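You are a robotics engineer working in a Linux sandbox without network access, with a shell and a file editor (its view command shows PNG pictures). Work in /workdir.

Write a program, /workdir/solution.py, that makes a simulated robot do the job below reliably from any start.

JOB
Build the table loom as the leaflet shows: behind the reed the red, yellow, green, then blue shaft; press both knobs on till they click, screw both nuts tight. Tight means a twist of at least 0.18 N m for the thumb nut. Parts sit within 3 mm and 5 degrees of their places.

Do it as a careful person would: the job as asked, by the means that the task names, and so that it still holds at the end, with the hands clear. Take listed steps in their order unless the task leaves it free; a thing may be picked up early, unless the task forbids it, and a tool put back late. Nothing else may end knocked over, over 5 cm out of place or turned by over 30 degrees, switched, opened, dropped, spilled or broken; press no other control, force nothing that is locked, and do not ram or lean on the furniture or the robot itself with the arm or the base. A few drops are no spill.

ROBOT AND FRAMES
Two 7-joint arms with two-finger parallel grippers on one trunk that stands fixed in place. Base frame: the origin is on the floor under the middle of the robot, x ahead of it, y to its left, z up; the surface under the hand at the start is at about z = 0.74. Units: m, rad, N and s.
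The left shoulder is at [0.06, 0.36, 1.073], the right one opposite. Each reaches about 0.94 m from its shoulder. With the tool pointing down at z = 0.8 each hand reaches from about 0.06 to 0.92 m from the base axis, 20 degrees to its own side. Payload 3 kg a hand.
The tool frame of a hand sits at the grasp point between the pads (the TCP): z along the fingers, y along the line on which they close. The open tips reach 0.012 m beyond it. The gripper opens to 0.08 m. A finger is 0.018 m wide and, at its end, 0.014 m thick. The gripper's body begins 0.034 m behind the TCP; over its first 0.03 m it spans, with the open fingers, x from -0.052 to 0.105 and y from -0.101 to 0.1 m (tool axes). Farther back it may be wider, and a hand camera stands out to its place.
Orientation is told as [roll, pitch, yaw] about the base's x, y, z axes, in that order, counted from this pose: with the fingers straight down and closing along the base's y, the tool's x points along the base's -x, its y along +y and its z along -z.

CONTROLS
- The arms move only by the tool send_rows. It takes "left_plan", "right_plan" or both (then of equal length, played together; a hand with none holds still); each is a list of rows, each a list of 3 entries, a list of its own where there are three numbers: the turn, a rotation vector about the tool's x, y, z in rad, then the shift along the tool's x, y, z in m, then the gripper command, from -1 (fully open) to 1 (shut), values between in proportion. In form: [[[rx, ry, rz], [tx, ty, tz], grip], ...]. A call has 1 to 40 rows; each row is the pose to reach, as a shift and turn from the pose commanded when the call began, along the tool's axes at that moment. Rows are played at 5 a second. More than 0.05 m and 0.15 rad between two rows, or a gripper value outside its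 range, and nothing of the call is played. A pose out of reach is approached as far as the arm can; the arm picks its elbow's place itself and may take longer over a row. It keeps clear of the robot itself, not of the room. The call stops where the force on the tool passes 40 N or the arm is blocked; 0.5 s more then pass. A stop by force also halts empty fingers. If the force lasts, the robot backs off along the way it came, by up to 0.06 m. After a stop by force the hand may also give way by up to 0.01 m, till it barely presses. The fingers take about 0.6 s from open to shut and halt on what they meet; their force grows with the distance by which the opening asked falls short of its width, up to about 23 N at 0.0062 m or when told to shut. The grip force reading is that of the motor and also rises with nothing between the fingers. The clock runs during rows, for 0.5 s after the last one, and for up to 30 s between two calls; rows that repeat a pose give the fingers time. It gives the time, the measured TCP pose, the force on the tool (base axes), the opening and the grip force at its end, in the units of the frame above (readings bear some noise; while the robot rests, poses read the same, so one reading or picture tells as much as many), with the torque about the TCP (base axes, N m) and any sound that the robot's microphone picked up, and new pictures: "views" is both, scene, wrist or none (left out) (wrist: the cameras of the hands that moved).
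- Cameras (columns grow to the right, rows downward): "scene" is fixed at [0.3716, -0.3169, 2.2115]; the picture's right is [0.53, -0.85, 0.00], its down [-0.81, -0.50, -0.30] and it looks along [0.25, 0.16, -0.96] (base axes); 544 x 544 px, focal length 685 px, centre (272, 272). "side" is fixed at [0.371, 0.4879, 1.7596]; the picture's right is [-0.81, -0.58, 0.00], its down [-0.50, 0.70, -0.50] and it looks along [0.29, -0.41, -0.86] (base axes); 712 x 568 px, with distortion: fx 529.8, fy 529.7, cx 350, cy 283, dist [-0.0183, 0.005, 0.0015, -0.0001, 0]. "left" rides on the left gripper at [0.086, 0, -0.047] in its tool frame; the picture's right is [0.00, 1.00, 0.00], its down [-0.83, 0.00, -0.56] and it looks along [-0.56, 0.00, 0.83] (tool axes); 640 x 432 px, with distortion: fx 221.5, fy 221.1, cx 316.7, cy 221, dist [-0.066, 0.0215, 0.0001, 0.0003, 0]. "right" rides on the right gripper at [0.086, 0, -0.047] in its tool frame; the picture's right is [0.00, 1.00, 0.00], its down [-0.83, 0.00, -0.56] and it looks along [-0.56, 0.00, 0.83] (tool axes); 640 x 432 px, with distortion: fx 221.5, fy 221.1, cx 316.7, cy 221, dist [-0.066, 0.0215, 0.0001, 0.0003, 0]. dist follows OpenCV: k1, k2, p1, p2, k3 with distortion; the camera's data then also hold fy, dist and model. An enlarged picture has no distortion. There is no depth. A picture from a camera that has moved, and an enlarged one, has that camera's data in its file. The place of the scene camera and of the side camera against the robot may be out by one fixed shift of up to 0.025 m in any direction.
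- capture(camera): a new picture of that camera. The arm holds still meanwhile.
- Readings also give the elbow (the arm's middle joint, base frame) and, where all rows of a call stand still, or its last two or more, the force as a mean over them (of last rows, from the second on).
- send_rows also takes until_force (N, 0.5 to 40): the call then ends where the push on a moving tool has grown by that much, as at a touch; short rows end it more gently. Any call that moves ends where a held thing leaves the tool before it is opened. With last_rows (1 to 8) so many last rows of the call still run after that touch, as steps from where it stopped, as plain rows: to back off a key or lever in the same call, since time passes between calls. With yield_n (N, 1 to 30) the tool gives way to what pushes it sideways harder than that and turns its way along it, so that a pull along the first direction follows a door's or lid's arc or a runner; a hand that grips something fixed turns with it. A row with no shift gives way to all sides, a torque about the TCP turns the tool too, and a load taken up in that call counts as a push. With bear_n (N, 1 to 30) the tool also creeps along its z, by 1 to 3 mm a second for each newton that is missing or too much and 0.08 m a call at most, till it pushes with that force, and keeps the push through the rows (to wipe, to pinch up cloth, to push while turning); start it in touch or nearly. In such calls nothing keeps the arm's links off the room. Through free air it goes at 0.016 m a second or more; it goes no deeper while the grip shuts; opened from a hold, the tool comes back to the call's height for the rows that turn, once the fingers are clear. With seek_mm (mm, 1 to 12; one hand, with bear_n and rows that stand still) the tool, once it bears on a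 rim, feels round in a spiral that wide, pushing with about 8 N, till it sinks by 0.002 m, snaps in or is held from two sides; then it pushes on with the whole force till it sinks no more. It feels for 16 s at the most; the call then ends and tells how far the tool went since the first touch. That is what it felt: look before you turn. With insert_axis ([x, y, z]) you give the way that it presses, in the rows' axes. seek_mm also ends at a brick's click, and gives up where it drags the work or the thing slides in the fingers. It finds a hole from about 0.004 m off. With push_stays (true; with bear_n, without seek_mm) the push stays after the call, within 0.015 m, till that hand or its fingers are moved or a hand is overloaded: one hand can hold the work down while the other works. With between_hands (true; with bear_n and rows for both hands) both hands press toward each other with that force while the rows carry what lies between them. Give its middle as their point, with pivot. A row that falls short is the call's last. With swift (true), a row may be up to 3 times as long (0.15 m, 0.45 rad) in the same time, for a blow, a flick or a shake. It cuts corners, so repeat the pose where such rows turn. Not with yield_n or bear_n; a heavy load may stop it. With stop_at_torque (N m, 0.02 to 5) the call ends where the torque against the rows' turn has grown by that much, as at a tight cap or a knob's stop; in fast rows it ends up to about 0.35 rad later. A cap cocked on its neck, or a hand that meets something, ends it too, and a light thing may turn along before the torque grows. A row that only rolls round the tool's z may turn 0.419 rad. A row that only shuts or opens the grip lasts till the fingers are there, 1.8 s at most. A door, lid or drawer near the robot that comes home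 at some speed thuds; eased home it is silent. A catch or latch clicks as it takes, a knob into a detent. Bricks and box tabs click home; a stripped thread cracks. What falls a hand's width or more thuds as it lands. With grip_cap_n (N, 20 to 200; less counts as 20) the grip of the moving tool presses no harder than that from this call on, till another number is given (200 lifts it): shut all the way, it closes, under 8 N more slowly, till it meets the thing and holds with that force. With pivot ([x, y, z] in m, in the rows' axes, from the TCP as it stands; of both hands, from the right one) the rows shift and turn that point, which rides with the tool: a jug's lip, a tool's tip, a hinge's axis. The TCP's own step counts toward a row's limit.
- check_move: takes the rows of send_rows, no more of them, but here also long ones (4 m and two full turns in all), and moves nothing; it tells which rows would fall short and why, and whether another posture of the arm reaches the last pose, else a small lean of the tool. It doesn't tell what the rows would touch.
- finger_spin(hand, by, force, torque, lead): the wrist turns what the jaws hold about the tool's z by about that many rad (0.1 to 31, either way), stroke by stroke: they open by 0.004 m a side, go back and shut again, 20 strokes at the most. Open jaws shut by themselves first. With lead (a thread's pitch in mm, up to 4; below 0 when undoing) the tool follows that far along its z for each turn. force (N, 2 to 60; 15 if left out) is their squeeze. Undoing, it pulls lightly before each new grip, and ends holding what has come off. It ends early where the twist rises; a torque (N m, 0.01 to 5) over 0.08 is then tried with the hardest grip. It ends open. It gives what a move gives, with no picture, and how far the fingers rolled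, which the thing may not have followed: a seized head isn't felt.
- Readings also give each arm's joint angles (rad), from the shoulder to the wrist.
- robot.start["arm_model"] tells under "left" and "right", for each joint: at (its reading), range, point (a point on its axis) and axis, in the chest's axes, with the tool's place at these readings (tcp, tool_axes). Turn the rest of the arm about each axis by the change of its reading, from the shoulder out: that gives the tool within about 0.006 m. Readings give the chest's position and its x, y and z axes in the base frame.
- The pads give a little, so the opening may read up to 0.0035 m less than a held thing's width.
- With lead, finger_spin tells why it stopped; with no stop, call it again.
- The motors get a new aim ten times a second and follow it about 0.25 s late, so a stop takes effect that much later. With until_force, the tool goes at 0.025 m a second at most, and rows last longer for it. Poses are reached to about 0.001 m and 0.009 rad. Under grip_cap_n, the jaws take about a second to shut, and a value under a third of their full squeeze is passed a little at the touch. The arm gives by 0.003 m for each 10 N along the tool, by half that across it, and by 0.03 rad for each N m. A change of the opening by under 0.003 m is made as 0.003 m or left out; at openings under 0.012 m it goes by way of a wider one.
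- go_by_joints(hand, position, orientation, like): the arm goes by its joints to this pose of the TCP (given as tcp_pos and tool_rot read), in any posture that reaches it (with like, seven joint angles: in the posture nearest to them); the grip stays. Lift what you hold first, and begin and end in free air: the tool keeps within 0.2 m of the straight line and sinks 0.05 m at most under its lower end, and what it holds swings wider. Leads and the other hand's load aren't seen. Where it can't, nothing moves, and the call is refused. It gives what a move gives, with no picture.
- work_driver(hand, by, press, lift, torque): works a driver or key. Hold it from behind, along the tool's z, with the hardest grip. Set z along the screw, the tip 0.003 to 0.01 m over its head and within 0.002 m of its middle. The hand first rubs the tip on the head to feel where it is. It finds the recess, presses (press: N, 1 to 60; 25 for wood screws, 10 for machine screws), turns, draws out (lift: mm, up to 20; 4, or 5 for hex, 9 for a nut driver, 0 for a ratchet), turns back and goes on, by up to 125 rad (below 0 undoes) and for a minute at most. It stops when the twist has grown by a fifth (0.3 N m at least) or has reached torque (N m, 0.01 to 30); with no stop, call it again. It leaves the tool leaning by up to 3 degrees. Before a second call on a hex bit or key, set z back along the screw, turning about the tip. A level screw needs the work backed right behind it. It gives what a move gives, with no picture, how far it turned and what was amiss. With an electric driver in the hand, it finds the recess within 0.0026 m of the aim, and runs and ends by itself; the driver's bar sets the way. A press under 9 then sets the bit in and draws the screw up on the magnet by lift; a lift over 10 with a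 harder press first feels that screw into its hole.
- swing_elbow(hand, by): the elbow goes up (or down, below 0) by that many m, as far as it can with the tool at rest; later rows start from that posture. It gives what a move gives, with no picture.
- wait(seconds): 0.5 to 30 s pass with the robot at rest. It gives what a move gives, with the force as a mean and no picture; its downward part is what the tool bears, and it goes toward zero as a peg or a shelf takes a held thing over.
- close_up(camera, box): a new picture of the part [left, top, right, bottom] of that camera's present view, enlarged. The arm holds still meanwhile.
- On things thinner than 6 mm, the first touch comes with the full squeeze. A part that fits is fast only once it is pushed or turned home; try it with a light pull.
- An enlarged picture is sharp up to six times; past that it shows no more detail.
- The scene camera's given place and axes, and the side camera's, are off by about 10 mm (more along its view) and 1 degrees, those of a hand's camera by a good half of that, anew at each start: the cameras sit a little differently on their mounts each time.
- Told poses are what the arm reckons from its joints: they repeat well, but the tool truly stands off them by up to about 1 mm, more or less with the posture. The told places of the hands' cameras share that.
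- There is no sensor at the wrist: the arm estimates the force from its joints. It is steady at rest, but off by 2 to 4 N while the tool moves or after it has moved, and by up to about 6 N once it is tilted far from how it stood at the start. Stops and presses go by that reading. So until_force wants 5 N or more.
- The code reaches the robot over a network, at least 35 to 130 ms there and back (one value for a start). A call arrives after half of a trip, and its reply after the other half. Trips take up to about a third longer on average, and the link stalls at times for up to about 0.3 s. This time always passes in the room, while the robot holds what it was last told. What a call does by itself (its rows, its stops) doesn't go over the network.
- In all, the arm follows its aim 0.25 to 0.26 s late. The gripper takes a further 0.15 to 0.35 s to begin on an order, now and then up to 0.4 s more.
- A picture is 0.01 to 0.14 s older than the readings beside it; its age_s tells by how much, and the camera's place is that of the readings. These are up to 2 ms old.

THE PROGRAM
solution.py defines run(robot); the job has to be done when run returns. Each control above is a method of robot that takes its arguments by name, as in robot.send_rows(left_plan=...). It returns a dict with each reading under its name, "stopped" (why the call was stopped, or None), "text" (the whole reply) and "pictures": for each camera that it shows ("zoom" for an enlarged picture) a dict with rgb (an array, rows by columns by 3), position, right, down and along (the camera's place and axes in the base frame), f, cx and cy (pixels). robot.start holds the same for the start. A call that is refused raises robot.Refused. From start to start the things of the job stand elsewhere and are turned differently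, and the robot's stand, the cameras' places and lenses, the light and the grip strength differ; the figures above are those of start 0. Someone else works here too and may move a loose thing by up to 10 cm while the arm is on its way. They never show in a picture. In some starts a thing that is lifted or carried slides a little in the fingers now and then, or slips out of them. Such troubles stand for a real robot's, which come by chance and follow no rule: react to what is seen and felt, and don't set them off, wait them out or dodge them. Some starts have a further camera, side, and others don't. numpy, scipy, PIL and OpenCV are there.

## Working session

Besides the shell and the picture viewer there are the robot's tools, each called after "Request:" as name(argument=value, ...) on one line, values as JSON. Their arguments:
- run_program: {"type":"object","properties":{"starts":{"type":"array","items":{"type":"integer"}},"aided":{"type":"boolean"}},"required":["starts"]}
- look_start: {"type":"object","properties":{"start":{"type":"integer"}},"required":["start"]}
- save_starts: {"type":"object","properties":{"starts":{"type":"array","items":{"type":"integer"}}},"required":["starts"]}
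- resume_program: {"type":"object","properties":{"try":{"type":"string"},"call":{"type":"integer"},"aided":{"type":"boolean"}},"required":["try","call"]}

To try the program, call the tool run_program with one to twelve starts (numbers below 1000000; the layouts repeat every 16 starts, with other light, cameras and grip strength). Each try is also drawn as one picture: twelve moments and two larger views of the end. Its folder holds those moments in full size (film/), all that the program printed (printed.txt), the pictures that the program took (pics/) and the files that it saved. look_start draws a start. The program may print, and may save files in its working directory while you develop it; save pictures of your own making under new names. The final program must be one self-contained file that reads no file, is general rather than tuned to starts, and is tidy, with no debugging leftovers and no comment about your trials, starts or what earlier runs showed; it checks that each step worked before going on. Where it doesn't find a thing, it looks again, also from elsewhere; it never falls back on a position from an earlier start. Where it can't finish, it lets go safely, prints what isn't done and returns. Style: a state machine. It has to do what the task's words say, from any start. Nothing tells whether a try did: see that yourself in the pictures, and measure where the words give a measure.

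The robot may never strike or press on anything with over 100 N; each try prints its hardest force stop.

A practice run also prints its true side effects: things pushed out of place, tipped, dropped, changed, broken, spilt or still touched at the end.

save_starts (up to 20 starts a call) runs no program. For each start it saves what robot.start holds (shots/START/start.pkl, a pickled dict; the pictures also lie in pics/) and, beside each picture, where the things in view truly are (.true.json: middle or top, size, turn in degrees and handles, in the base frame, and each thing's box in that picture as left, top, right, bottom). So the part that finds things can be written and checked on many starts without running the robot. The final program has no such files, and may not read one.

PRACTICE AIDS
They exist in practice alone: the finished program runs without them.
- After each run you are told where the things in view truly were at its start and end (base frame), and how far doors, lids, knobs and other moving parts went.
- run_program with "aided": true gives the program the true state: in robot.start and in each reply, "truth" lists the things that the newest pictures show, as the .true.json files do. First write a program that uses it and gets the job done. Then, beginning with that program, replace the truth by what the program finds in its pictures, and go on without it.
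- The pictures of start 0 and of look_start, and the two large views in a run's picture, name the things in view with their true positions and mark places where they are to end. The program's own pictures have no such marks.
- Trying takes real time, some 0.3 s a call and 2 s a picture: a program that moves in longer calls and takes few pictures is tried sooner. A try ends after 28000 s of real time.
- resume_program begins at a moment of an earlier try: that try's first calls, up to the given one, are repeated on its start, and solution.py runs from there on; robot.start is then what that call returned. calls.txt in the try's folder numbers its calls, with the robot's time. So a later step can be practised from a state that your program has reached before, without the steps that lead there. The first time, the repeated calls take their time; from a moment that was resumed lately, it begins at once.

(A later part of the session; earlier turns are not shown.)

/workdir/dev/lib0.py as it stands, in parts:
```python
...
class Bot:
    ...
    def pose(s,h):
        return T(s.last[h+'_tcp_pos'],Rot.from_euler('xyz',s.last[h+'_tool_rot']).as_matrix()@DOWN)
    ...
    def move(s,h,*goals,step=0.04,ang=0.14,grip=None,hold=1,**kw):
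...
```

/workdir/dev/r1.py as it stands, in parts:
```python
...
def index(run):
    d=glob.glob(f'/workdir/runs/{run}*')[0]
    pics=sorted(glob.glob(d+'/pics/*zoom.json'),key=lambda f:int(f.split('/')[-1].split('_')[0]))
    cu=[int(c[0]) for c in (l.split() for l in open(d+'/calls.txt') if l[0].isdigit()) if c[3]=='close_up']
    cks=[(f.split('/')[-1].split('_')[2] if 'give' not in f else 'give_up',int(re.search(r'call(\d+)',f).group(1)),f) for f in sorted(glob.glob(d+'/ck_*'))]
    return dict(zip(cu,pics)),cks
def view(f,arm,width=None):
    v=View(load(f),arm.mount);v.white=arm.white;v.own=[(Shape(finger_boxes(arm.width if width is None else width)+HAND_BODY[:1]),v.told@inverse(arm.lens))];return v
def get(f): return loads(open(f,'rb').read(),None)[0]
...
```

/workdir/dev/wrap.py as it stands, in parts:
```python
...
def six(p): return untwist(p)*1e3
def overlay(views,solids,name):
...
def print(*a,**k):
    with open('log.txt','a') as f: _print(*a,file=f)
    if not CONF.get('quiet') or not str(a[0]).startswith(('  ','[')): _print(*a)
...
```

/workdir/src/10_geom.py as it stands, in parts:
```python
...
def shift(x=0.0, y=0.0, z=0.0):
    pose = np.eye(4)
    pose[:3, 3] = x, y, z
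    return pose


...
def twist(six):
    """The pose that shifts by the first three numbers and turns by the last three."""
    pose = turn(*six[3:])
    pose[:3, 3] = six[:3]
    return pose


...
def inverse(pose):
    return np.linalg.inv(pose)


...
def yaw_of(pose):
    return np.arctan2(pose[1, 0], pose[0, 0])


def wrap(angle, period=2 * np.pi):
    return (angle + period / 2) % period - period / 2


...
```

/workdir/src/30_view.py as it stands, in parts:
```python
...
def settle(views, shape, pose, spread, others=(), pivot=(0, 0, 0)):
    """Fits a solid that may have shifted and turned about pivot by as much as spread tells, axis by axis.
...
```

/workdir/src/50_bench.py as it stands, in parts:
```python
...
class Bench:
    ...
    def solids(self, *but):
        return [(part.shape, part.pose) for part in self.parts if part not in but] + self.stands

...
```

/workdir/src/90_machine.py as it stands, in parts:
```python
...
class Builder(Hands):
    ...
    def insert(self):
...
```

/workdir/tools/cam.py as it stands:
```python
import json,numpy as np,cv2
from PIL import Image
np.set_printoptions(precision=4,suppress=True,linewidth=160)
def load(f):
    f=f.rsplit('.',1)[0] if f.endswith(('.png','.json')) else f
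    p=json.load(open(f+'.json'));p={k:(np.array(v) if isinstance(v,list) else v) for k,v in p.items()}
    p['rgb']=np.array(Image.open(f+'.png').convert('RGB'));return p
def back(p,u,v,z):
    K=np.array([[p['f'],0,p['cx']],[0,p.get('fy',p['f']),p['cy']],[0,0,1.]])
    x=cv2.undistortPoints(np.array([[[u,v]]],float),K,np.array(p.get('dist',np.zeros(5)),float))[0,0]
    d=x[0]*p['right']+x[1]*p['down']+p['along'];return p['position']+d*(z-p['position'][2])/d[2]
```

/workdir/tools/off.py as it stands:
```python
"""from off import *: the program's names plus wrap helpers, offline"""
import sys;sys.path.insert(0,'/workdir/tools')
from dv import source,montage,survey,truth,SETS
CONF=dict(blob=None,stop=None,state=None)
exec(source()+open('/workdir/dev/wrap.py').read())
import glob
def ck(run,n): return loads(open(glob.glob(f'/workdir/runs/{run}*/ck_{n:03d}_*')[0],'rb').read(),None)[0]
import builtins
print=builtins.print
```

View /workdir/tmp/a.jpg

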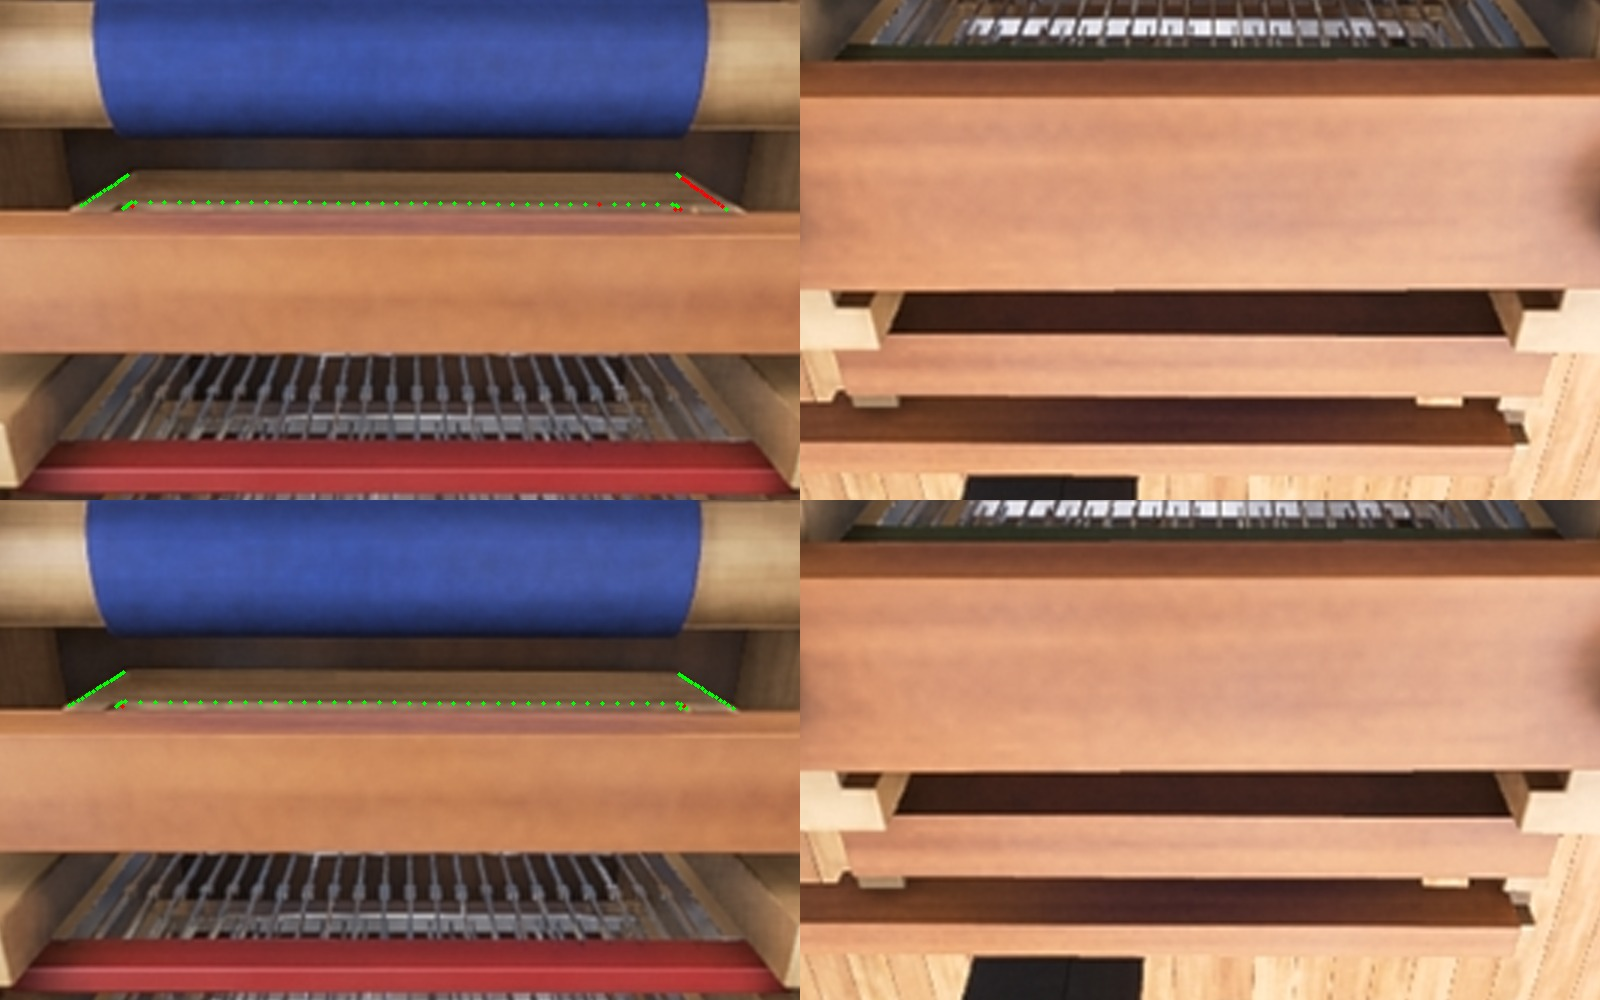

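View /workdir/runs/044_start1010/ov_1060_sight.jpg

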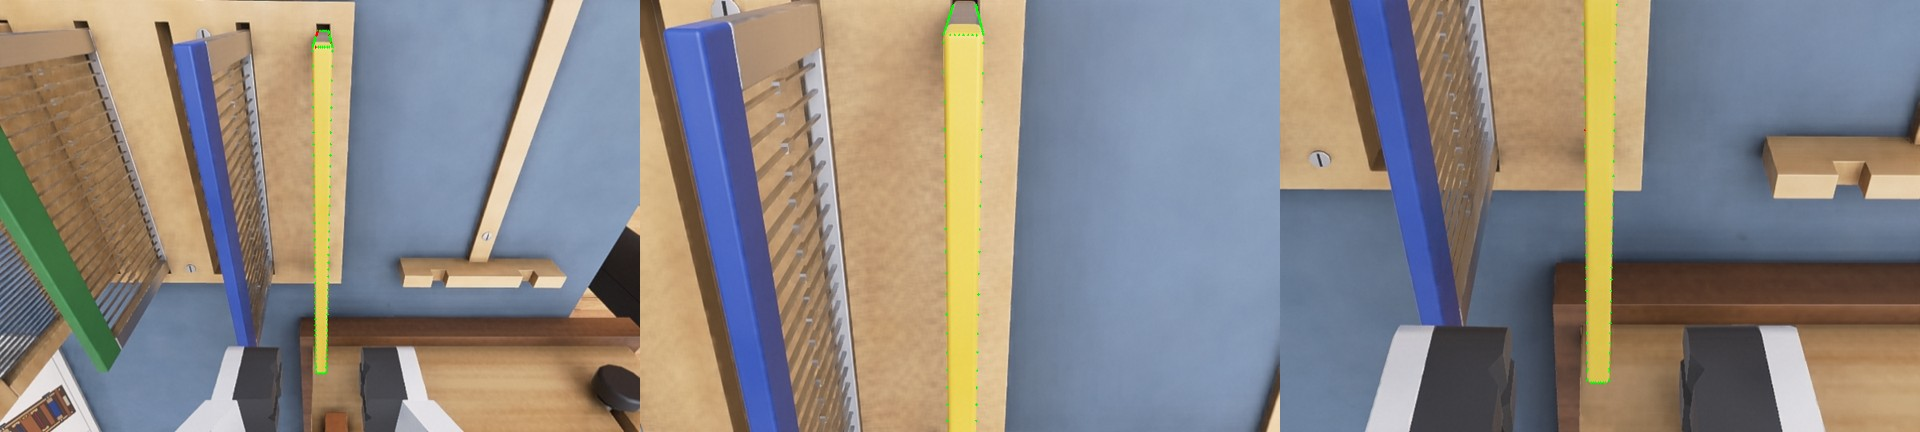

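```bash
cd /workdir && cat > dev/t.py <<'E'
import sys;sys.path.insert(0,'/workdir/dev')
from r1 import *
for run in ('044_start1008','044_start1009','044_start1010','043_start1006','043_start1007'):
    pics,cks=index(run)
    B=get(cks[1][2]).bench
    print(run,[(p.name[:3],np.round(p.pose[:3,3]*1e3,1).tolist(),round(np.degrees(wrap(yaw_of(p.pose),np.pi)),1)) for p in B.parts if p.kind.form in('shaft','reed')])
E
OMP_NUM_THREADS=1 python dev/t.py; grep -h -A1 "sight.*\(shaft\|reed [lr]\)" runs/04[034]*/log.txt | grep "^   sight"
```

```text
044_start1008 [('ree', [923.2, -340.1, 745.6], np.float64(89.9)), ('red', [839.7, -340.7, 745.3], np.float64(89.9)), ('yel', [755.8, -341.0, 744.9], np.float64(-89.9)), ('gre', [881.4, -340.3, 745.5], np.float64(89.8)), ('blu', [797.9, -340.7, 744.9], np.float64(89.8))]
044_start1009 [('ree', [924.9, -340.5, 744.8], np.float64(-90.0)), ('red', [841.5, -340.4, 745.4], np.float64(89.9)), ('yel', [756.8, -340.4, 745.1], np.float64(-89.8)), ('gre', [883.4, -340.8, 745.4], np.float64(90.0)), ('blu', [799.3, -340.8, 744.7], np.float64(-90.0))]
044_start1010 [('ree', [922.4, -439.0, 745.3], np.float64(-90.0)), ('red', [839.0, -439.8, 745.0], np.float64(89.8)), ('yel', [755.7, -433.0, 744.7], np.float64(-89.6)), ('gre', [881.0, -439.9, 745.0], np.float64(89.9)), ('blu', [797.1, -440.1, 744.8], np.float64(89.9))]
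043_start1006 [('ree', [923.7, -338.3, 745.3], np.float64(89.8)), ('red', [841.2, -339.3, 745.0], np.float64(89.9)), ('yel', [757.0, -339.7, 745.1], np.float64(89.8)), ('gre', [882.4, -338.6, 744.9], np.float64(89.7)), ('blu', [799.2, -339.2, 744.7], np.float64(90.0))]
043_start1007 [('ree', [921.6, -338.7, 745.5], np.float64(89.9)), ('red', [838.0, -339.8, 745.0], np.float64(89.9)), ('yel', [753.7, -339.5, 745.0], np.float64(89.9)), ('gre', [880.7, -338.5, 744.9], np.float64(-89.9)), ('blu', [796.1, -339.3, 744.9], np.float64(-90.0))]
   sight 0.95 [-0.5 -0.8 -0.5 -1.6  0.   0.3]
   sight 0.94 [-2.6 -1.   1.1 -0.8 -0.6  0.4]
   sight 0.96 [-0.2  1.  -1.4 -1.   0.6 -1. ]
   sight 0.98 [-0.1  0.9 -1.2 -1.   0.6 -0.8]
   sight 0.86 [-0.7 -0.4 -1.5 -4.1 -0.3  2. ]
   sight 0.95 [-0.2  0.7 -0.9 -3.1  0.1 -1. ]
   sight 0.69 [-2.1 -0.4 -0.9 -0.7  0.2 -0.1]
   sight 0.24 [-4.9 -3.   0.1  0.1 -0.1 -0.4]
   sight 0.87 [ 1.4 -1.6  0.5 -3.  -0.5 -0.3]
   sight 0.96 [ 0.1 -2.   1.3 -3.7 -1.   1.4]
   sight 0.84 [-0.1 -0.8  0.8 -1.9  0.1 -1.7]
   sight 0.92 [ 0.5 -1.3  0.9 -3.1 -0.8 -3.4]
   sight 0.75 [-0.2 -1.1  0.1  0.4 -0.9  0.3]
   sight 0.83 [ 0.2  0.7 -0.2 -1.4  0.4  3.2]
   sight 0.97 [ 0.   0.3  0.3  0.5  0.  -1.7]
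   sight 0.83 [ 0.5  0.4 -0.2 -1.9  0.2  0.3]
   sight 0.96 [ 0.7  0.6  0.3 -0.9 -0.5  2.8]
   sight 0.78 [-0.   0.3  0.4 -0.6  0.8 -0.7]
   sight 0.82 [ 0.  -0.8 -0.8 -2.1 -0.3  1.9]
   sight 0.72 [-6.6  0.2 -0.1  0.2 -0.2 -8.7]
   sight 0.82 [ 0.2 -1.1 -0.7 -3.2 -0.2  2.1]
   sight 0.94 [ 0.7 -0.3 -0.7  1.2 -0.4 -0.1]
   sight 0.79 [-1.  -1.  -0.8 -0.2 -0.1 -2.7]
```

```bash
cd /workdir && cat > dev/t.py <<'E'
import sys;sys.path.insert(0,'/workdir/dev')
from r1 import *
import off,os
os.chdir('/workdir/tmp')
pics,cks=index('044_start1010')
b=get([f for s,c,f in cks if c==1065][0]);arm=b.move.arm;part=arm.load
vs=[view(pics[c],arm) for c in sorted(pics) if 1065<c<=1081][:3]
pose=vs[0].told@inverse(arm.lens)@arm.held
others=b.bench.solids(part);pivot=inverse(arm.held)[:3,3]
overlay(vs,[(part.shape,pose)],'b0')
f,m=settle(vs,part.shape,pose,np.array([0.001, 0.0003, 0.001, 0.06, 0.01, 0.003]),others,pivot);print('roll',m,six(inverse(pose)@f))
for play in (0.0005,0.003,0.009):
    f,m=settle(vs,part.shape,pose,np.array([play,.0003,play,.002,10*play,.003]),others,pivot);print(play,m,six(inverse(pose)@f))
    overlay(vs,[(part.shape,f)],'b%d'%(play*1e4))
a=[np.array(Image.open('ov_b%d.jpg'%k)) for k in (0,90)]
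Image.fromarray(np.vstack(a)).save('a.jpg',quality=92)
E
OMP_NUM_THREADS=1 python dev/t.py
```

```text
roll 0.9961364142952671 [-0.8  0.  -0.3 -2.   3.1 -0.5]
0.0005 0.9980682071476334 [-0.8  0.1 -0.1 -1.2  6.9 -0.2]
0.003 0.9939569556925972 [-0.8  0.1 -0.3 -1.   3.3 -0.2]
0.009 1.0 [-0.8  0.1 -0.3 -1.   3.3 -0.3]
```

View /workdir/tmp/a.jpg

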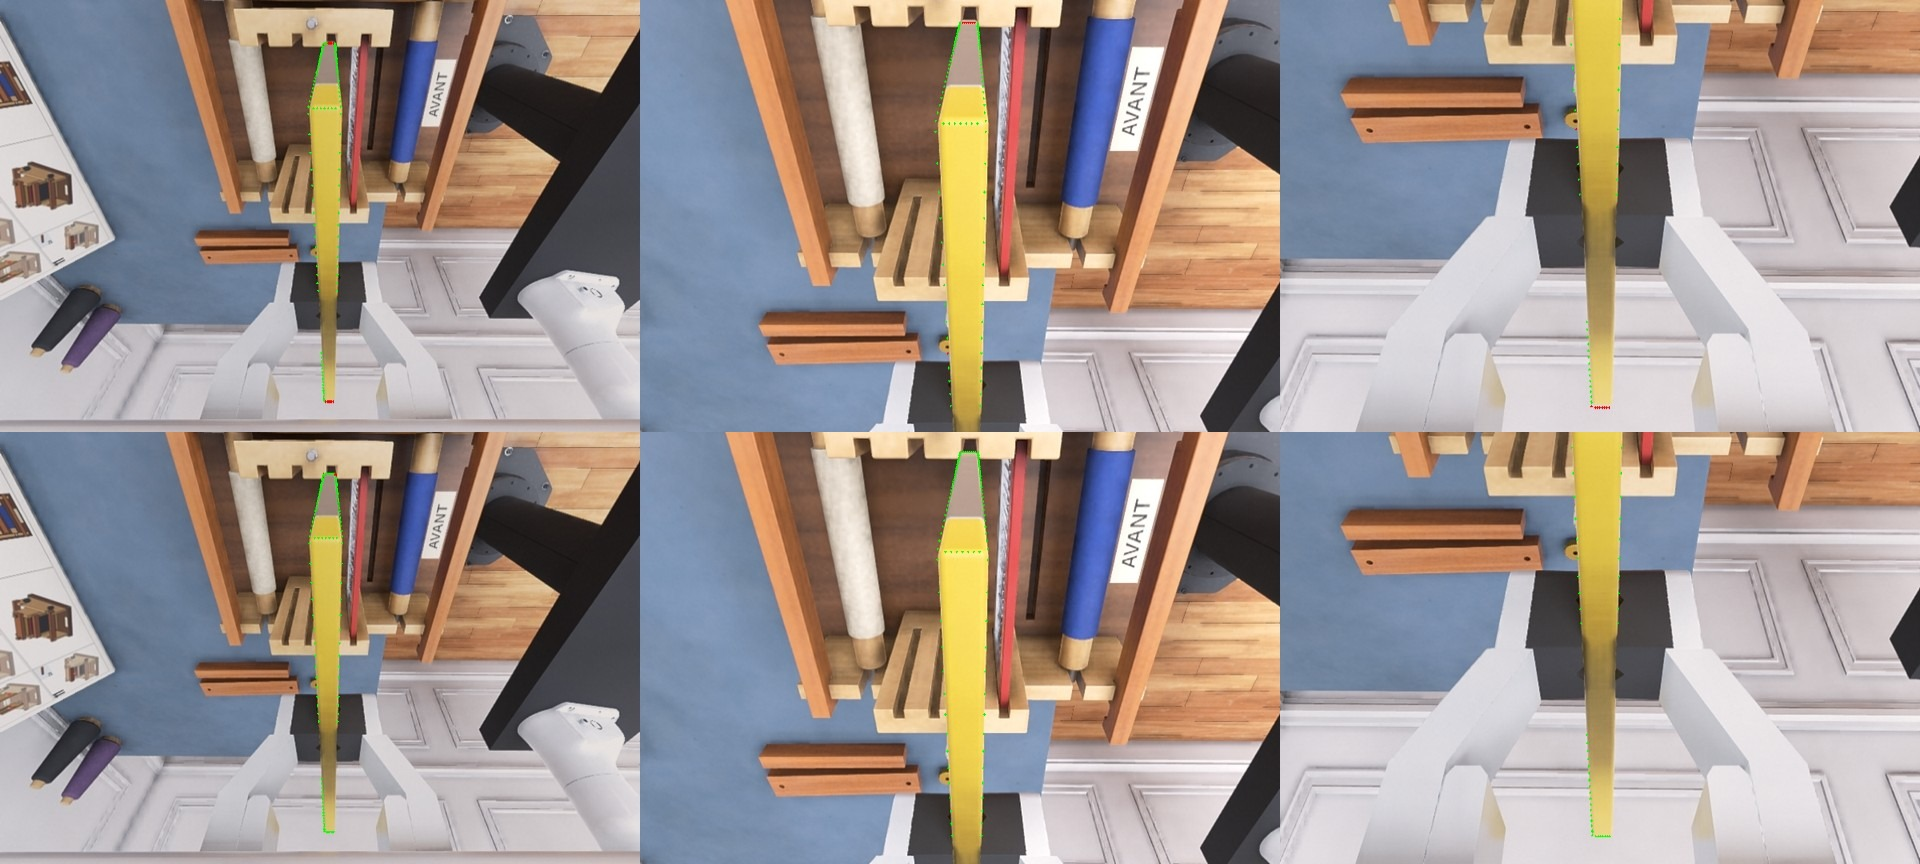

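```bash
cd /workdir && cat >> dev/t.py <<'E'
rng=np.random.default_rng(0)
for k in range(12):
    p=pose@shift(*pivot)@twist(rng.normal(size=6)*[.0002,.0002,.0002,.001,.001,.001])@shift(*-pivot)
    f,m=settle(vs,part.shape,p,np.array([0.001, 0.0003, 0.001, 0.06, 0.01, 0.003]),others,pivot);print('roll',round(m,2),six(inverse(pose)@f))
print([c for c in sorted(pics) if 1060<c<=1081])
E
OMP_NUM_THREADS=1 python dev/t.py; sed -n 1060,1083p runs/044_start1010/calls.txt; ls runs/044_start1010/pics | wc -l; grep -c close_up runs/044_start1010/calls.txt
```

```text
roll 0.9961364142952671 [-0.8  0.  -0.3 -2.   3.1 -0.5]
0.0005 0.9980682071476334 [-0.8  0.1 -0.1 -1.2  6.9 -0.2]
0.003 0.9939569556925972 [-0.8  0.1 -0.3 -1.   3.3 -0.2]
0.009 1.0 [-0.8  0.1 -0.3 -1.   3.3 -0.3]
roll 1.0 [-0.8  0.  -0.3 -2.   3.1 -0.5]
roll 1.0 [-0.8 -0.  -0.3 -2.4  3.1 -0.5]
roll 0.99 [-0.7  0.  -0.3 -2.1  2.8 -0.6]
roll 1.0 [-0.8  0.  -0.3 -2.   3.  -0.4]
roll 1.0 [-0.8  0.  -0.  -2.1  8.2 -0.5]
roll 1.0 [-0.8  0.  -0.3 -2.1  3.  -0.5]
roll 1.0 [-0.8  0.1 -0.3 -1.7  3.  -0.4]
roll 1.0 [-0.9  0.1  0.  -2.   8.4 -0.1]
roll 0.99 [-0.9  0.   0.  -2.4  8.4 -0.2]
roll 1.0 [-0.8 -0.  -0.3 -2.3  3.1 -0.6]
roll 0.97 [-0.8 -0.  -0.3 -1.9  3.1 -1.1]
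roll 1.0 [-0.9  0.   0.  -2.4  8.4 -0.2]
[1067, 1068, 1069, 1071, 1072, 1073, 1075, 1076, 1077, 1079, 1080, 1081]
1060 1052.0 s close_up
1061 1054.8 s send_rows
1062 1056.8 s send_rows
1063 1058.2 s send_rows
1064 1059.8 s send_rows
1065 1064.5 s send_rows
1066 1065.7 s send_rows
1067 1065.8 s close_up
1068 1066.0 s close_up
1069 1066.1 s close_up
1070 1067.7 s send_rows
1071 1067.8 s close_up
1072 1068.0 s close_up
1073 1068.1 s close_up
1074 1069.7 s send_rows
1075 1069.9 s close_up
1076 1070.0 s close_up
1077 1070.3 s close_up
1078 1073.0 s send_rows
1079 1073.2 s close_up
1080 1073.3 s close_up
1081 1073.5 s close_up
1082 1075.8 s send_rows
1083 1076.8 s send_rows
2812
1402
```

```bash
cd /workdir && cat > dev/t.py <<'E'
import sys;sys.path.insert(0,'/workdir/dev')
from r1 import *
import json
def told(f):
    j=json.load(open(f));T=shift(*j['position']);T[:3,:3]=Rotation.from_matrix(np.array([j['right'],j['down'],j['along']]).T).as_matrix();return T,j
pics,cks=index('044_start1010')
for c in (1067,1068,1069,1071,1072,1073,1079,1080,1081): print(c,six(told(pics[c])[0])[:3],told(pics[c])[1].get('age_s'))
for run in ('044_start1010','044_start1009','044_start1008'):
  pics,cks=index(run);d=[]
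  for c in sorted(pics):
    if c+1 in pics and c-1 not in pics:
        e=six(inverse(told(pics[c])[0])@told(pics[c+1])[0]);d.append((np.linalg.norm(e[:3]),np.linalg.norm(e[3:]),c))
  d=np.array(d);print(run,len(d),np.percentile(d[:,0],[50,90,97,99,100]),np.percentile(d[:,1],[50,90,97,99,100]),d[d[:,0]>.5][:,2])
# stale tool pose: checkpoint pose against the next picture
pics,cks=index('044_start1010')
for s,c,f in cks:
    if s=='check':
        b=get(f);a=b.move.arm;print(c,six(inverse(a.pose)@told(pics[c+1])[0]@inverse(a.lens)))
E
OMP_NUM_THREADS=1 python dev/t.py
```

```text
1067 [ 612.5 -248.3 1112.2] 0.115
1068 [ 612.4 -248.3 1112.2] 0.122
1069 [ 612.4 -248.4 1112.2] 0.106
1071 [ 656.6 -254.2 1111.5] 0.096
1072 [ 656.5 -254.1 1111.5] 0.123
1073 [ 656.5 -254.1 1111.5] 0.121
1079 [ 610.7 -247.6 1092.6] 0.111
1080 [ 610.7 -247.5 1092.6] 0.105
1081 [ 610.7 -247.6 1092.5] 0.112
044_start1010 458 [0.1 0.2 0.3 0.6 1.5] [0.1 0.4 0.7 1.5 5.5] [ 255.  321. 1260. 1469. 1767. 2448.]
044_start1009 426 [0.  0.1 0.2 0.4 0.5] [0.1 0.3 0.7 1.1 2.1] [156. 649. 759.]
044_start1008 785 [0.  0.2 0.3 0.4 1. ] [0.1 0.3 0.5 0.6 2.6] [1597. 2818. 2989. 3475. 4082.]
149 [ 0.4  0.1  0.2 -0.8 -0.   0.3]
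192 [ 0.3  0.2  0.2 -0.8  1.2 -0.7]
237 [ 0.   0.1 -0.1 -1.7 -1.2  0.2]
276 [ 0.2 -0.  -0.2 -2.7 -1.9  0.2]
379 [-0.1  0.1 -0.1 -2.2  0.1 -0.4]
930 [ 0.   0.2  0.2  1.2 -1.6 -0.4]
972 [-0.3 -0.1 -0.4 -2.  -3.3  0.4]
1013 [-0.1 -0.3 -0.1  0.5 -0.5 -0.1]
1053 [ 0.2  0.1 -0.  -3.1 -2.5 -1.3]
2097 [-0.2  0.3 -0.  -1.2 -2.  -1.2]
2136 [-0.3  0.3  0.  -2.7 -0.9 -0.5]
2175 [-0.1  0.   0.1 -2.2 -1.6  0.9]
2215 [-0.4  0.  -0.   1.7 -1.6  0.3]
2429 [ 0.   0.1 -0.1 -2.1 -0.9  1.3]
2598 [-0.4 -0.2  0.2  1.  -1.5 -1.1]
```

```bash
cd /workdir && python - <<'E'
from PIL import Image
import numpy as np
a=[np.array(Image.open('runs/041_start1005/ov_%s.jpg'%n)) for n in ('069_drop0','087_drop2','103_drop3')]
Image.fromarray(np.vstack(a)).save('tmp/a.jpg',quality=90)
E
```

```text
(no output)
```

View /workdir/tmp/a.jpg

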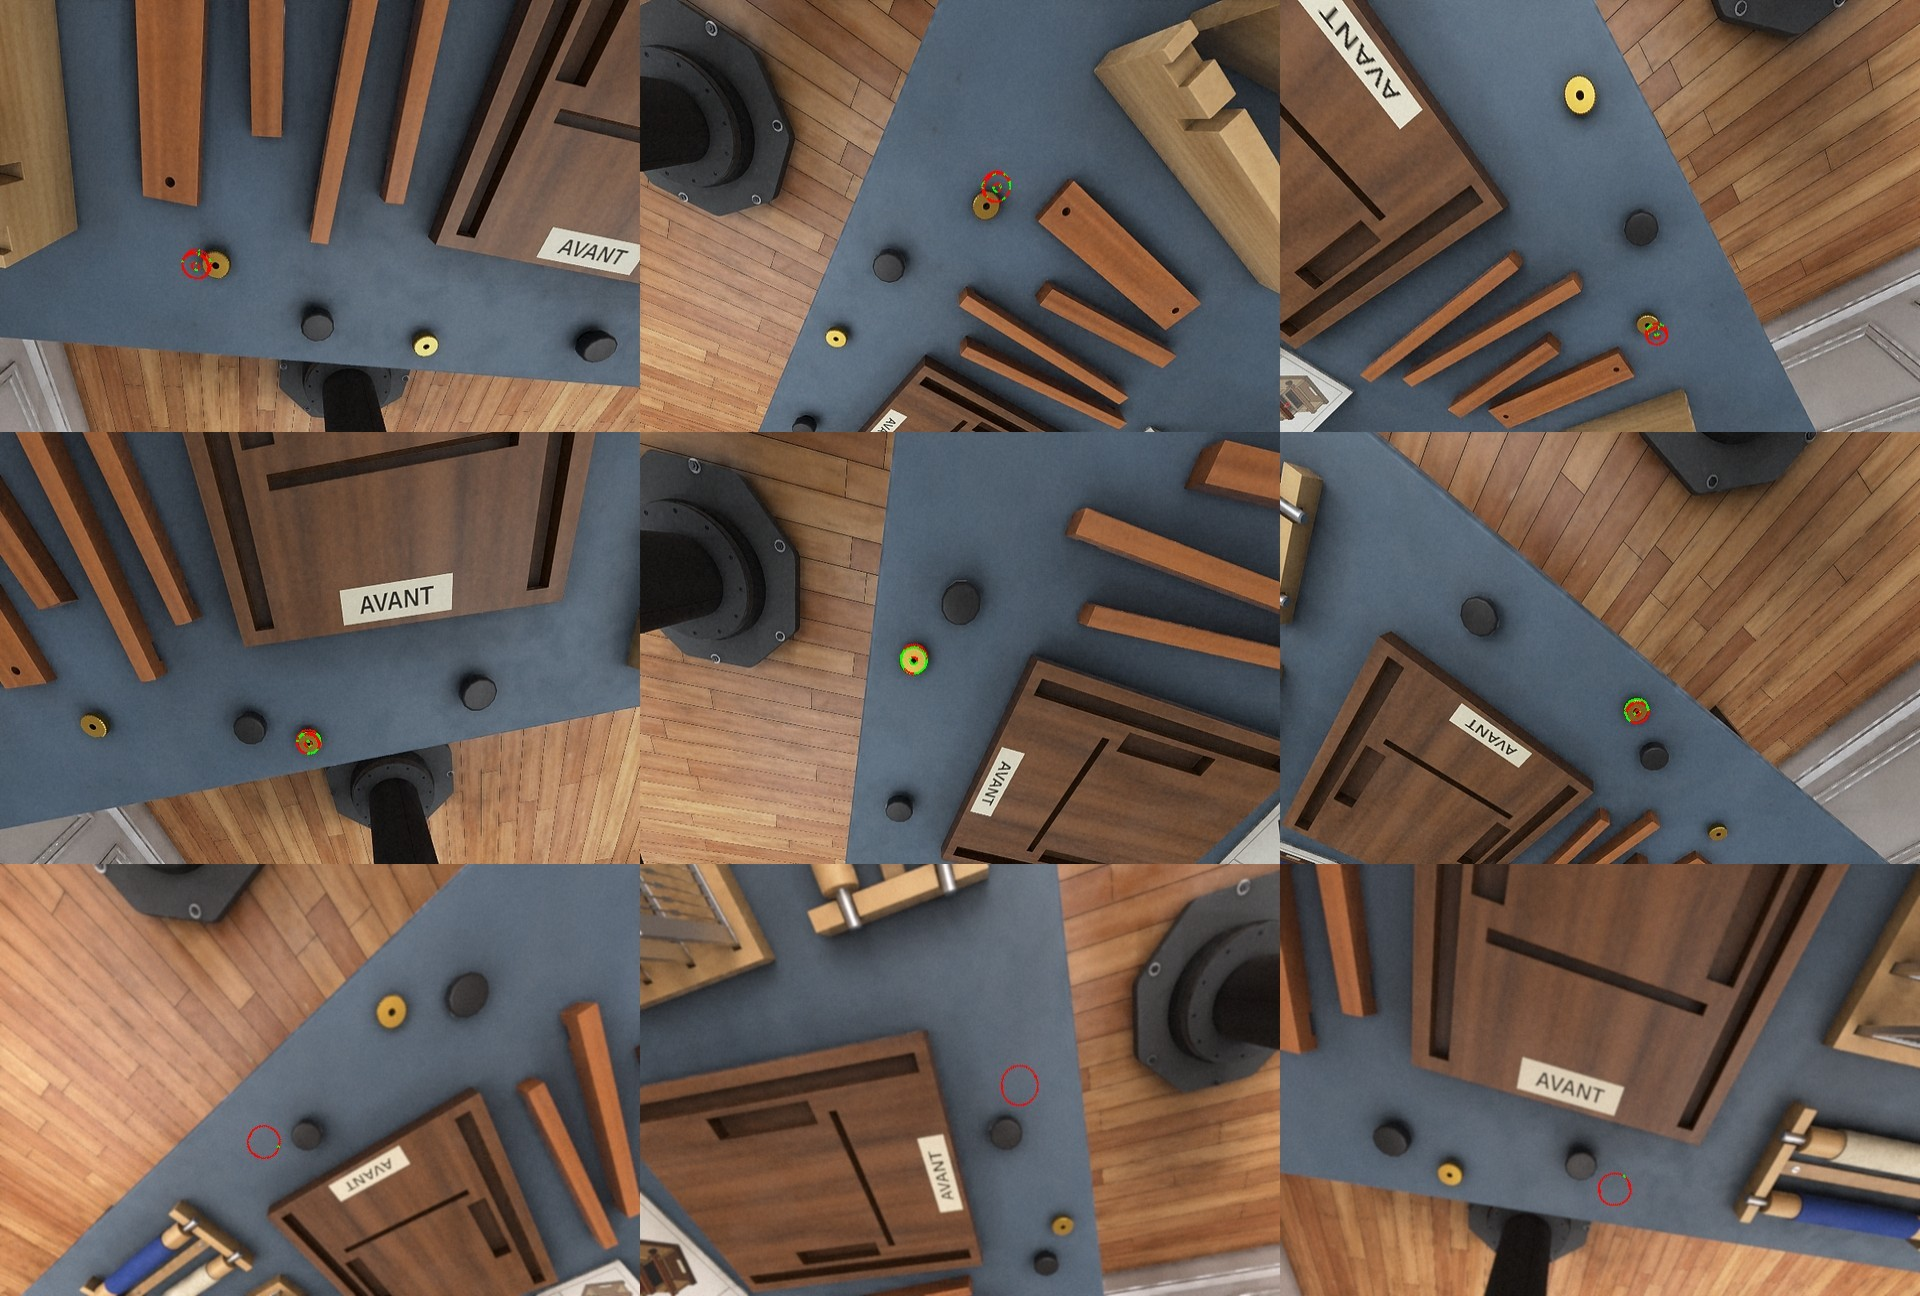

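```bash
cd /workdir && wc -l src/*.py && cat src/10_geom.py src/20_shape.py
```

```text
   79 src/10_geom.py
  169 src/20_shape.py
   47 src/25_parts.py
  218 src/30_view.py
  239 src/35_find.py
  202 src/40_arm.py
  144 src/50_bench.py
  319 src/60_plan.py
  244 src/70_hands.py
  446 src/90_machine.py
 2107 total
import copy
import itertools

import cv2
import numpy as np
from scipy.spatial.transform import Rotation

MM = 0.001
DEG = np.pi / 180
UP = np.array([0.0, 0.0, 1.0])
HANDS = ("left", "right")


# ---------------------------------------------------------------- rigid motions

def shift(x=0.0, y=0.0, z=0.0):
    pose = np.eye(4)
    pose[:3, 3] = x, y, z
    return pose


def turn(x=0.0, y=0.0, z=0.0):
    pose = np.eye(4)
    pose[:3, :3] = cv2.Rodrigues(np.array([x, y, z], float))[0]
    return pose


def twist(six):
    """The pose that shifts by the first three numbers and turns by the last three."""
    pose = turn(*six[3:])
    pose[:3, 3] = six[:3]
    return pose


def untwist(pose):
    return np.r_[pose[:3, 3], Rotation.from_matrix(pose[:3, :3]).as_rotvec()]


def inverse(pose):
    return np.linalg.inv(pose)


def apply(pose, points):
    return points @ pose[:3, :3].T + pose[:3, 3]


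def upright(x, y, z, yaw):
    return shift(x, y, z) @ turn(z=yaw)


def yaw_of(pose):
    return np.arctan2(pose[1, 0], pose[0, 0])


def wrap(angle, period=2 * np.pi):
    return (angle + period / 2) % period - period / 2


def unit(vectors):
    return vectors / (np.linalg.norm(vectors, axis=-1, keepdims=True) + 1e-12)


def apart(a, b):
    """Distance and angle between two poses."""
    six = untwist(inverse(a) @ b)
    return np.linalg.norm(six[:3]), np.linalg.norm(six[3:])


def around(point, half):
    """The corners of a cube about a point."""
    return np.array(list(itertools.product((-half, half), repeat=3))) + point


def blend(a, b, share):
    pose = a @ turn(*untwist(inverse(a) @ b)[3:] * share)
    pose[:3, 3] = a[:3, 3] + (b[:3, 3] - a[:3, 3]) * share
    return pose


# ---------------------------------------------------------------- solids

def block(x, y, z):
    """A box from three spans in mm; a single number is a width about zero."""
    spans = [(-s / 2, s / 2) if np.isscalar(s) else sorted(s) for s in (x, y, z)]
    return np.array(spans, float).T * MM


def rod(axis, span, diameter, at=(0, 0, 0)):
    """A cylinder along a local axis, in mm."""
    return axis, np.array(sorted(span)) * MM, diameter / 2 * MM, np.array(at, float) * MM


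def along_edge(a, b):
    length = np.linalg.norm(b - a) / MM
    count = max(3, int(3.2 * np.sqrt(length)))
    inset = min(0.25, 1.0 / length)
    share = np.linspace(inset, 1 - inset, count)[:, None]
    return a + share * (b - a), np.tile(unit(b - a), (count, 1))


def round_rim(axis, level, radius, at):
    angle = np.linspace(0, 2 * np.pi, int(12 * np.sqrt(radius / MM)), endpoint=False)[:, None]
    u, v, w = np.roll(np.eye(3), -axis - 1, axis=0)
    out = np.cos(angle) * u + np.sin(angle) * v
    return at + level * w + radius * out, np.cross(w, out)


class Shape:
    """Blocks less cuts, plus rods. Holes and printed patches add only edges; a plain solid shows only its contour."""

    def __init__(self, blocks=(), cuts=(), rods=(), holes=(), patches=(), plain=False):
        self.rods, self.plain = list(rods), plain
        edges = []
        self.boxes = np.zeros((0, 2, 3))
        if len(blocks):
            self._carve(blocks, cuts, edges)
        for axis, span, radius, at in list(rods) + list(holes):
            edges += [round_rim(axis, level, radius, at) for level in span]
        for low, high in patches:
            corners = [np.where(pick, high, low) for pick in ((0, 0, 0), (1, 0, 0), (1, 1, 0), (0, 1, 0))]
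            edges += [along_edge(corners[k - 1], corners[k]) for k in range(4)]
        self.points = np.vstack([e[0] for e in edges])
        self.tangents = np.vstack([e[1] for e in edges])
        filled = list(self.boxes)
        for axis, span, radius, at in self.rods:
            filled.append(np.array([at - radius, at + radius]))
            filled[-1][:, axis] = span
        self.filled = np.array(filled)
        self.bounds = np.array([self.filled[:, 0].min(0), self.filled[:, 1].max(0)])
        self.corners = np.array(list(itertools.product(*self.bounds.T)))

    def _carve(self, blocks, cuts, edges):
        ticks = [np.unique(np.round([b[:, k] for b in list(blocks) + list(cuts)], 7)) for k in range(3)]
        middles = np.stack(np.meshgrid(*[(t[1:] + t[:-1]) / 2 for t in ticks], indexing="ij"), -1)

        def inside(boxes):
            found = np.zeros(middles.shape[:3], bool)
            for low, high in boxes:
                found |= np.all((middles > low) & (middles < high), -1)
            return found

        solid = inside(blocks) & ~inside(cuts)
        padded = np.pad(solid, 1).astype(int)
        for axis in range(3):
            order = np.roll([0, 1, 2], -axis)
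            cells = padded.transpose(order)
            crease = (cells[:, 1:, 1:] + cells[:, :-1, 1:] + cells[:, 1:, :-1] + cells[:, :-1, :-1]) % 2
            for j, k in np.argwhere(crease.any(0)):
                for run in np.flatnonzero(np.diff(crease[:, j, k])).reshape(-1, 2):
                    ends = np.zeros((2, 3))
                    ends[:, order] = [[ticks[order[0]][i], ticks[order[1]][j], ticks[order[2]][k]] for i in run]
                    edges.append(along_edge(*ends))
        boxes, rest = [], solid.copy()
        while rest.any():
            low = np.argwhere(rest)[0]
            high = low + 1
            for axis in range(3):
                while high[axis] < solid.shape[axis]:
                    wider = high + np.eye(3, dtype=int)[axis]
                    if not solid[tuple(map(slice, low, wider))].all():
                        break
                    high = wider
            rest[tuple(map(slice, low, high))] = False
            boxes.append([[ticks[k][end[k]] for k in range(3)] for end in (low, high)])
        self.boxes = np.array(boxes)

    def outline(self, eye):
        """Points and tangents of all edges, with the flanks of the rods as seen from eye."""
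        points, tangents = [self.points], [self.tangents]
        for axis, span, radius, at in self.rods:
            w = np.eye(3)[axis]
            to_eye = (eye - at) * (1 - w)
            near = min(radius / (np.linalg.norm(to_eye) + 1e-9), 1.0)
            for side in (-1, 1):
                out = near * unit(to_eye) + side * np.sqrt(1 - near ** 2) * np.cross(w, unit(to_eye))
                flank = along_edge(*(at + radius * out + level * w for level in span))
                points.append(flank[0])
                tangents.append(flank[1])
        points, tangents = np.vstack(points), np.vstack(tangents)
        if self.plain:
            aside = 0.0004 * unit(np.cross(tangents, points - eye))
            inner = np.all([self.hides(eye, 3 * (points + side * aside) - 2 * eye) for side in (-1, 1)], 0)
            return points[~inner], tangents[~inner]
        return points, tangents

    def hides(self, eye, points, swell=-0.00015):
        """Which points lie behind or in this solid, seen from eye; all in its own frame."""
        ray = points - eye
        ray = np.where(np.abs(ray) < 1e-9, 1e-9, ray)
        low = (self.boxes[:, None, 0] - swell - eye) / ray
        high = (self.boxes[:, None, 1] + swell - eye) / ray
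        enter, leave = np.minimum(low, high).max(-1), np.maximum(low, high).min(-1)
        hidden = ((enter < leave) & (enter < 1) & (leave > 0)).any(0)
        for axis, span, radius, at in self.rods:
            across = 1 - np.eye(3)[axis]
            a, b = (ray ** 2) @ across, ray @ ((eye - at) * across)
            square = b ** 2 - a * ((eye - at) ** 2 @ across - (radius + swell) ** 2)
            root = np.sqrt(np.maximum(square, 0))
            ends = (span[:, None] + [[-swell], [swell]] - eye[axis]) / ray[:, axis]
            enter = np.maximum((-b - root) / a, ends.min(0))
            leave = np.minimum((-b + root) / a, ends.max(0))
            hidden |= (square > 0) & (enter < leave) & (enter < 1) & (leave > 0)
        return hidden


class Group:
    """Several shapes, each at a place in a common frame, that are fitted to a picture as one."""

    def __init__(self, members):
        self.members = members
        self.corners = np.vstack([apply(place, shape.corners) for shape, place in members])

    def outline(self, eye):
        edges = [(place, *shape.outline(apply(inverse(place), eye))) for shape, place in self.members]
        return (np.vstack([apply(place, points) for place, points, _ in edges]),
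                np.vstack([tangents @ place[:3, :3].T for place, _, tangents in edges]))

    def hides(self, eye, points):
        backs = [(shape, inverse(place)) for shape, place in self.members]
        return np.any([shape.hides(apply(back, eye), apply(back, points)) for shape, back in backs], 0)


class Room:
    """The boxes of a number of placed solids, for asking how near something comes to them."""

    def __init__(self, solids):
        self.middles = np.vstack([apply(pose, shape.filled.mean(1)) for shape, pose in solids])
        self.axes = np.vstack([np.tile(pose[:3, :3].T, (len(shape.filled), 1, 1)) for shape, pose in solids])
        self.halves = np.vstack([(shape.filled[:, 1] - shape.filled[:, 0]) / 2 for shape, _ in solids])

    def gap(self, boxes, pose, most=0.04):
        """The least distance of boxes at pose from the solids, as far as a parting plane shows it."""
        middles, halves, own = apply(pose, boxes.mean(1)), (boxes[:, 1] - boxes[:, 0]) / 2, pose[:3, :3].T
        between = self.middles[:, None] - middles
        rough = np.abs(between @ own.T) - halves - np.einsum("mj,mjk->mk", self.halves, np.abs(self.axes @ own.T))[:, None]
        solid, box = np.nonzero(rough.max(2) < most)
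        if not len(solid):
            return most
        axes = self.axes[solid]
        crossed = unit(np.cross(axes[:, :, None], own).reshape(-1, 9, 3))
        normals = np.concatenate([axes, crossed], 1)
        gaps = (np.abs(np.einsum("nad,nd->na", normals, between[solid, box]))
                - np.einsum("naj,nj->na", np.abs(normals @ axes.transpose(0, 2, 1)), self.halves[solid])
                - np.einsum("naj,nj->na", np.abs(normals @ own.T), halves[box]))
        gaps[np.abs(normals).sum(2) < 0.5] = -1
        return min(most, np.maximum(gaps.max(1), rough[solid, box].max(1)).min())
```

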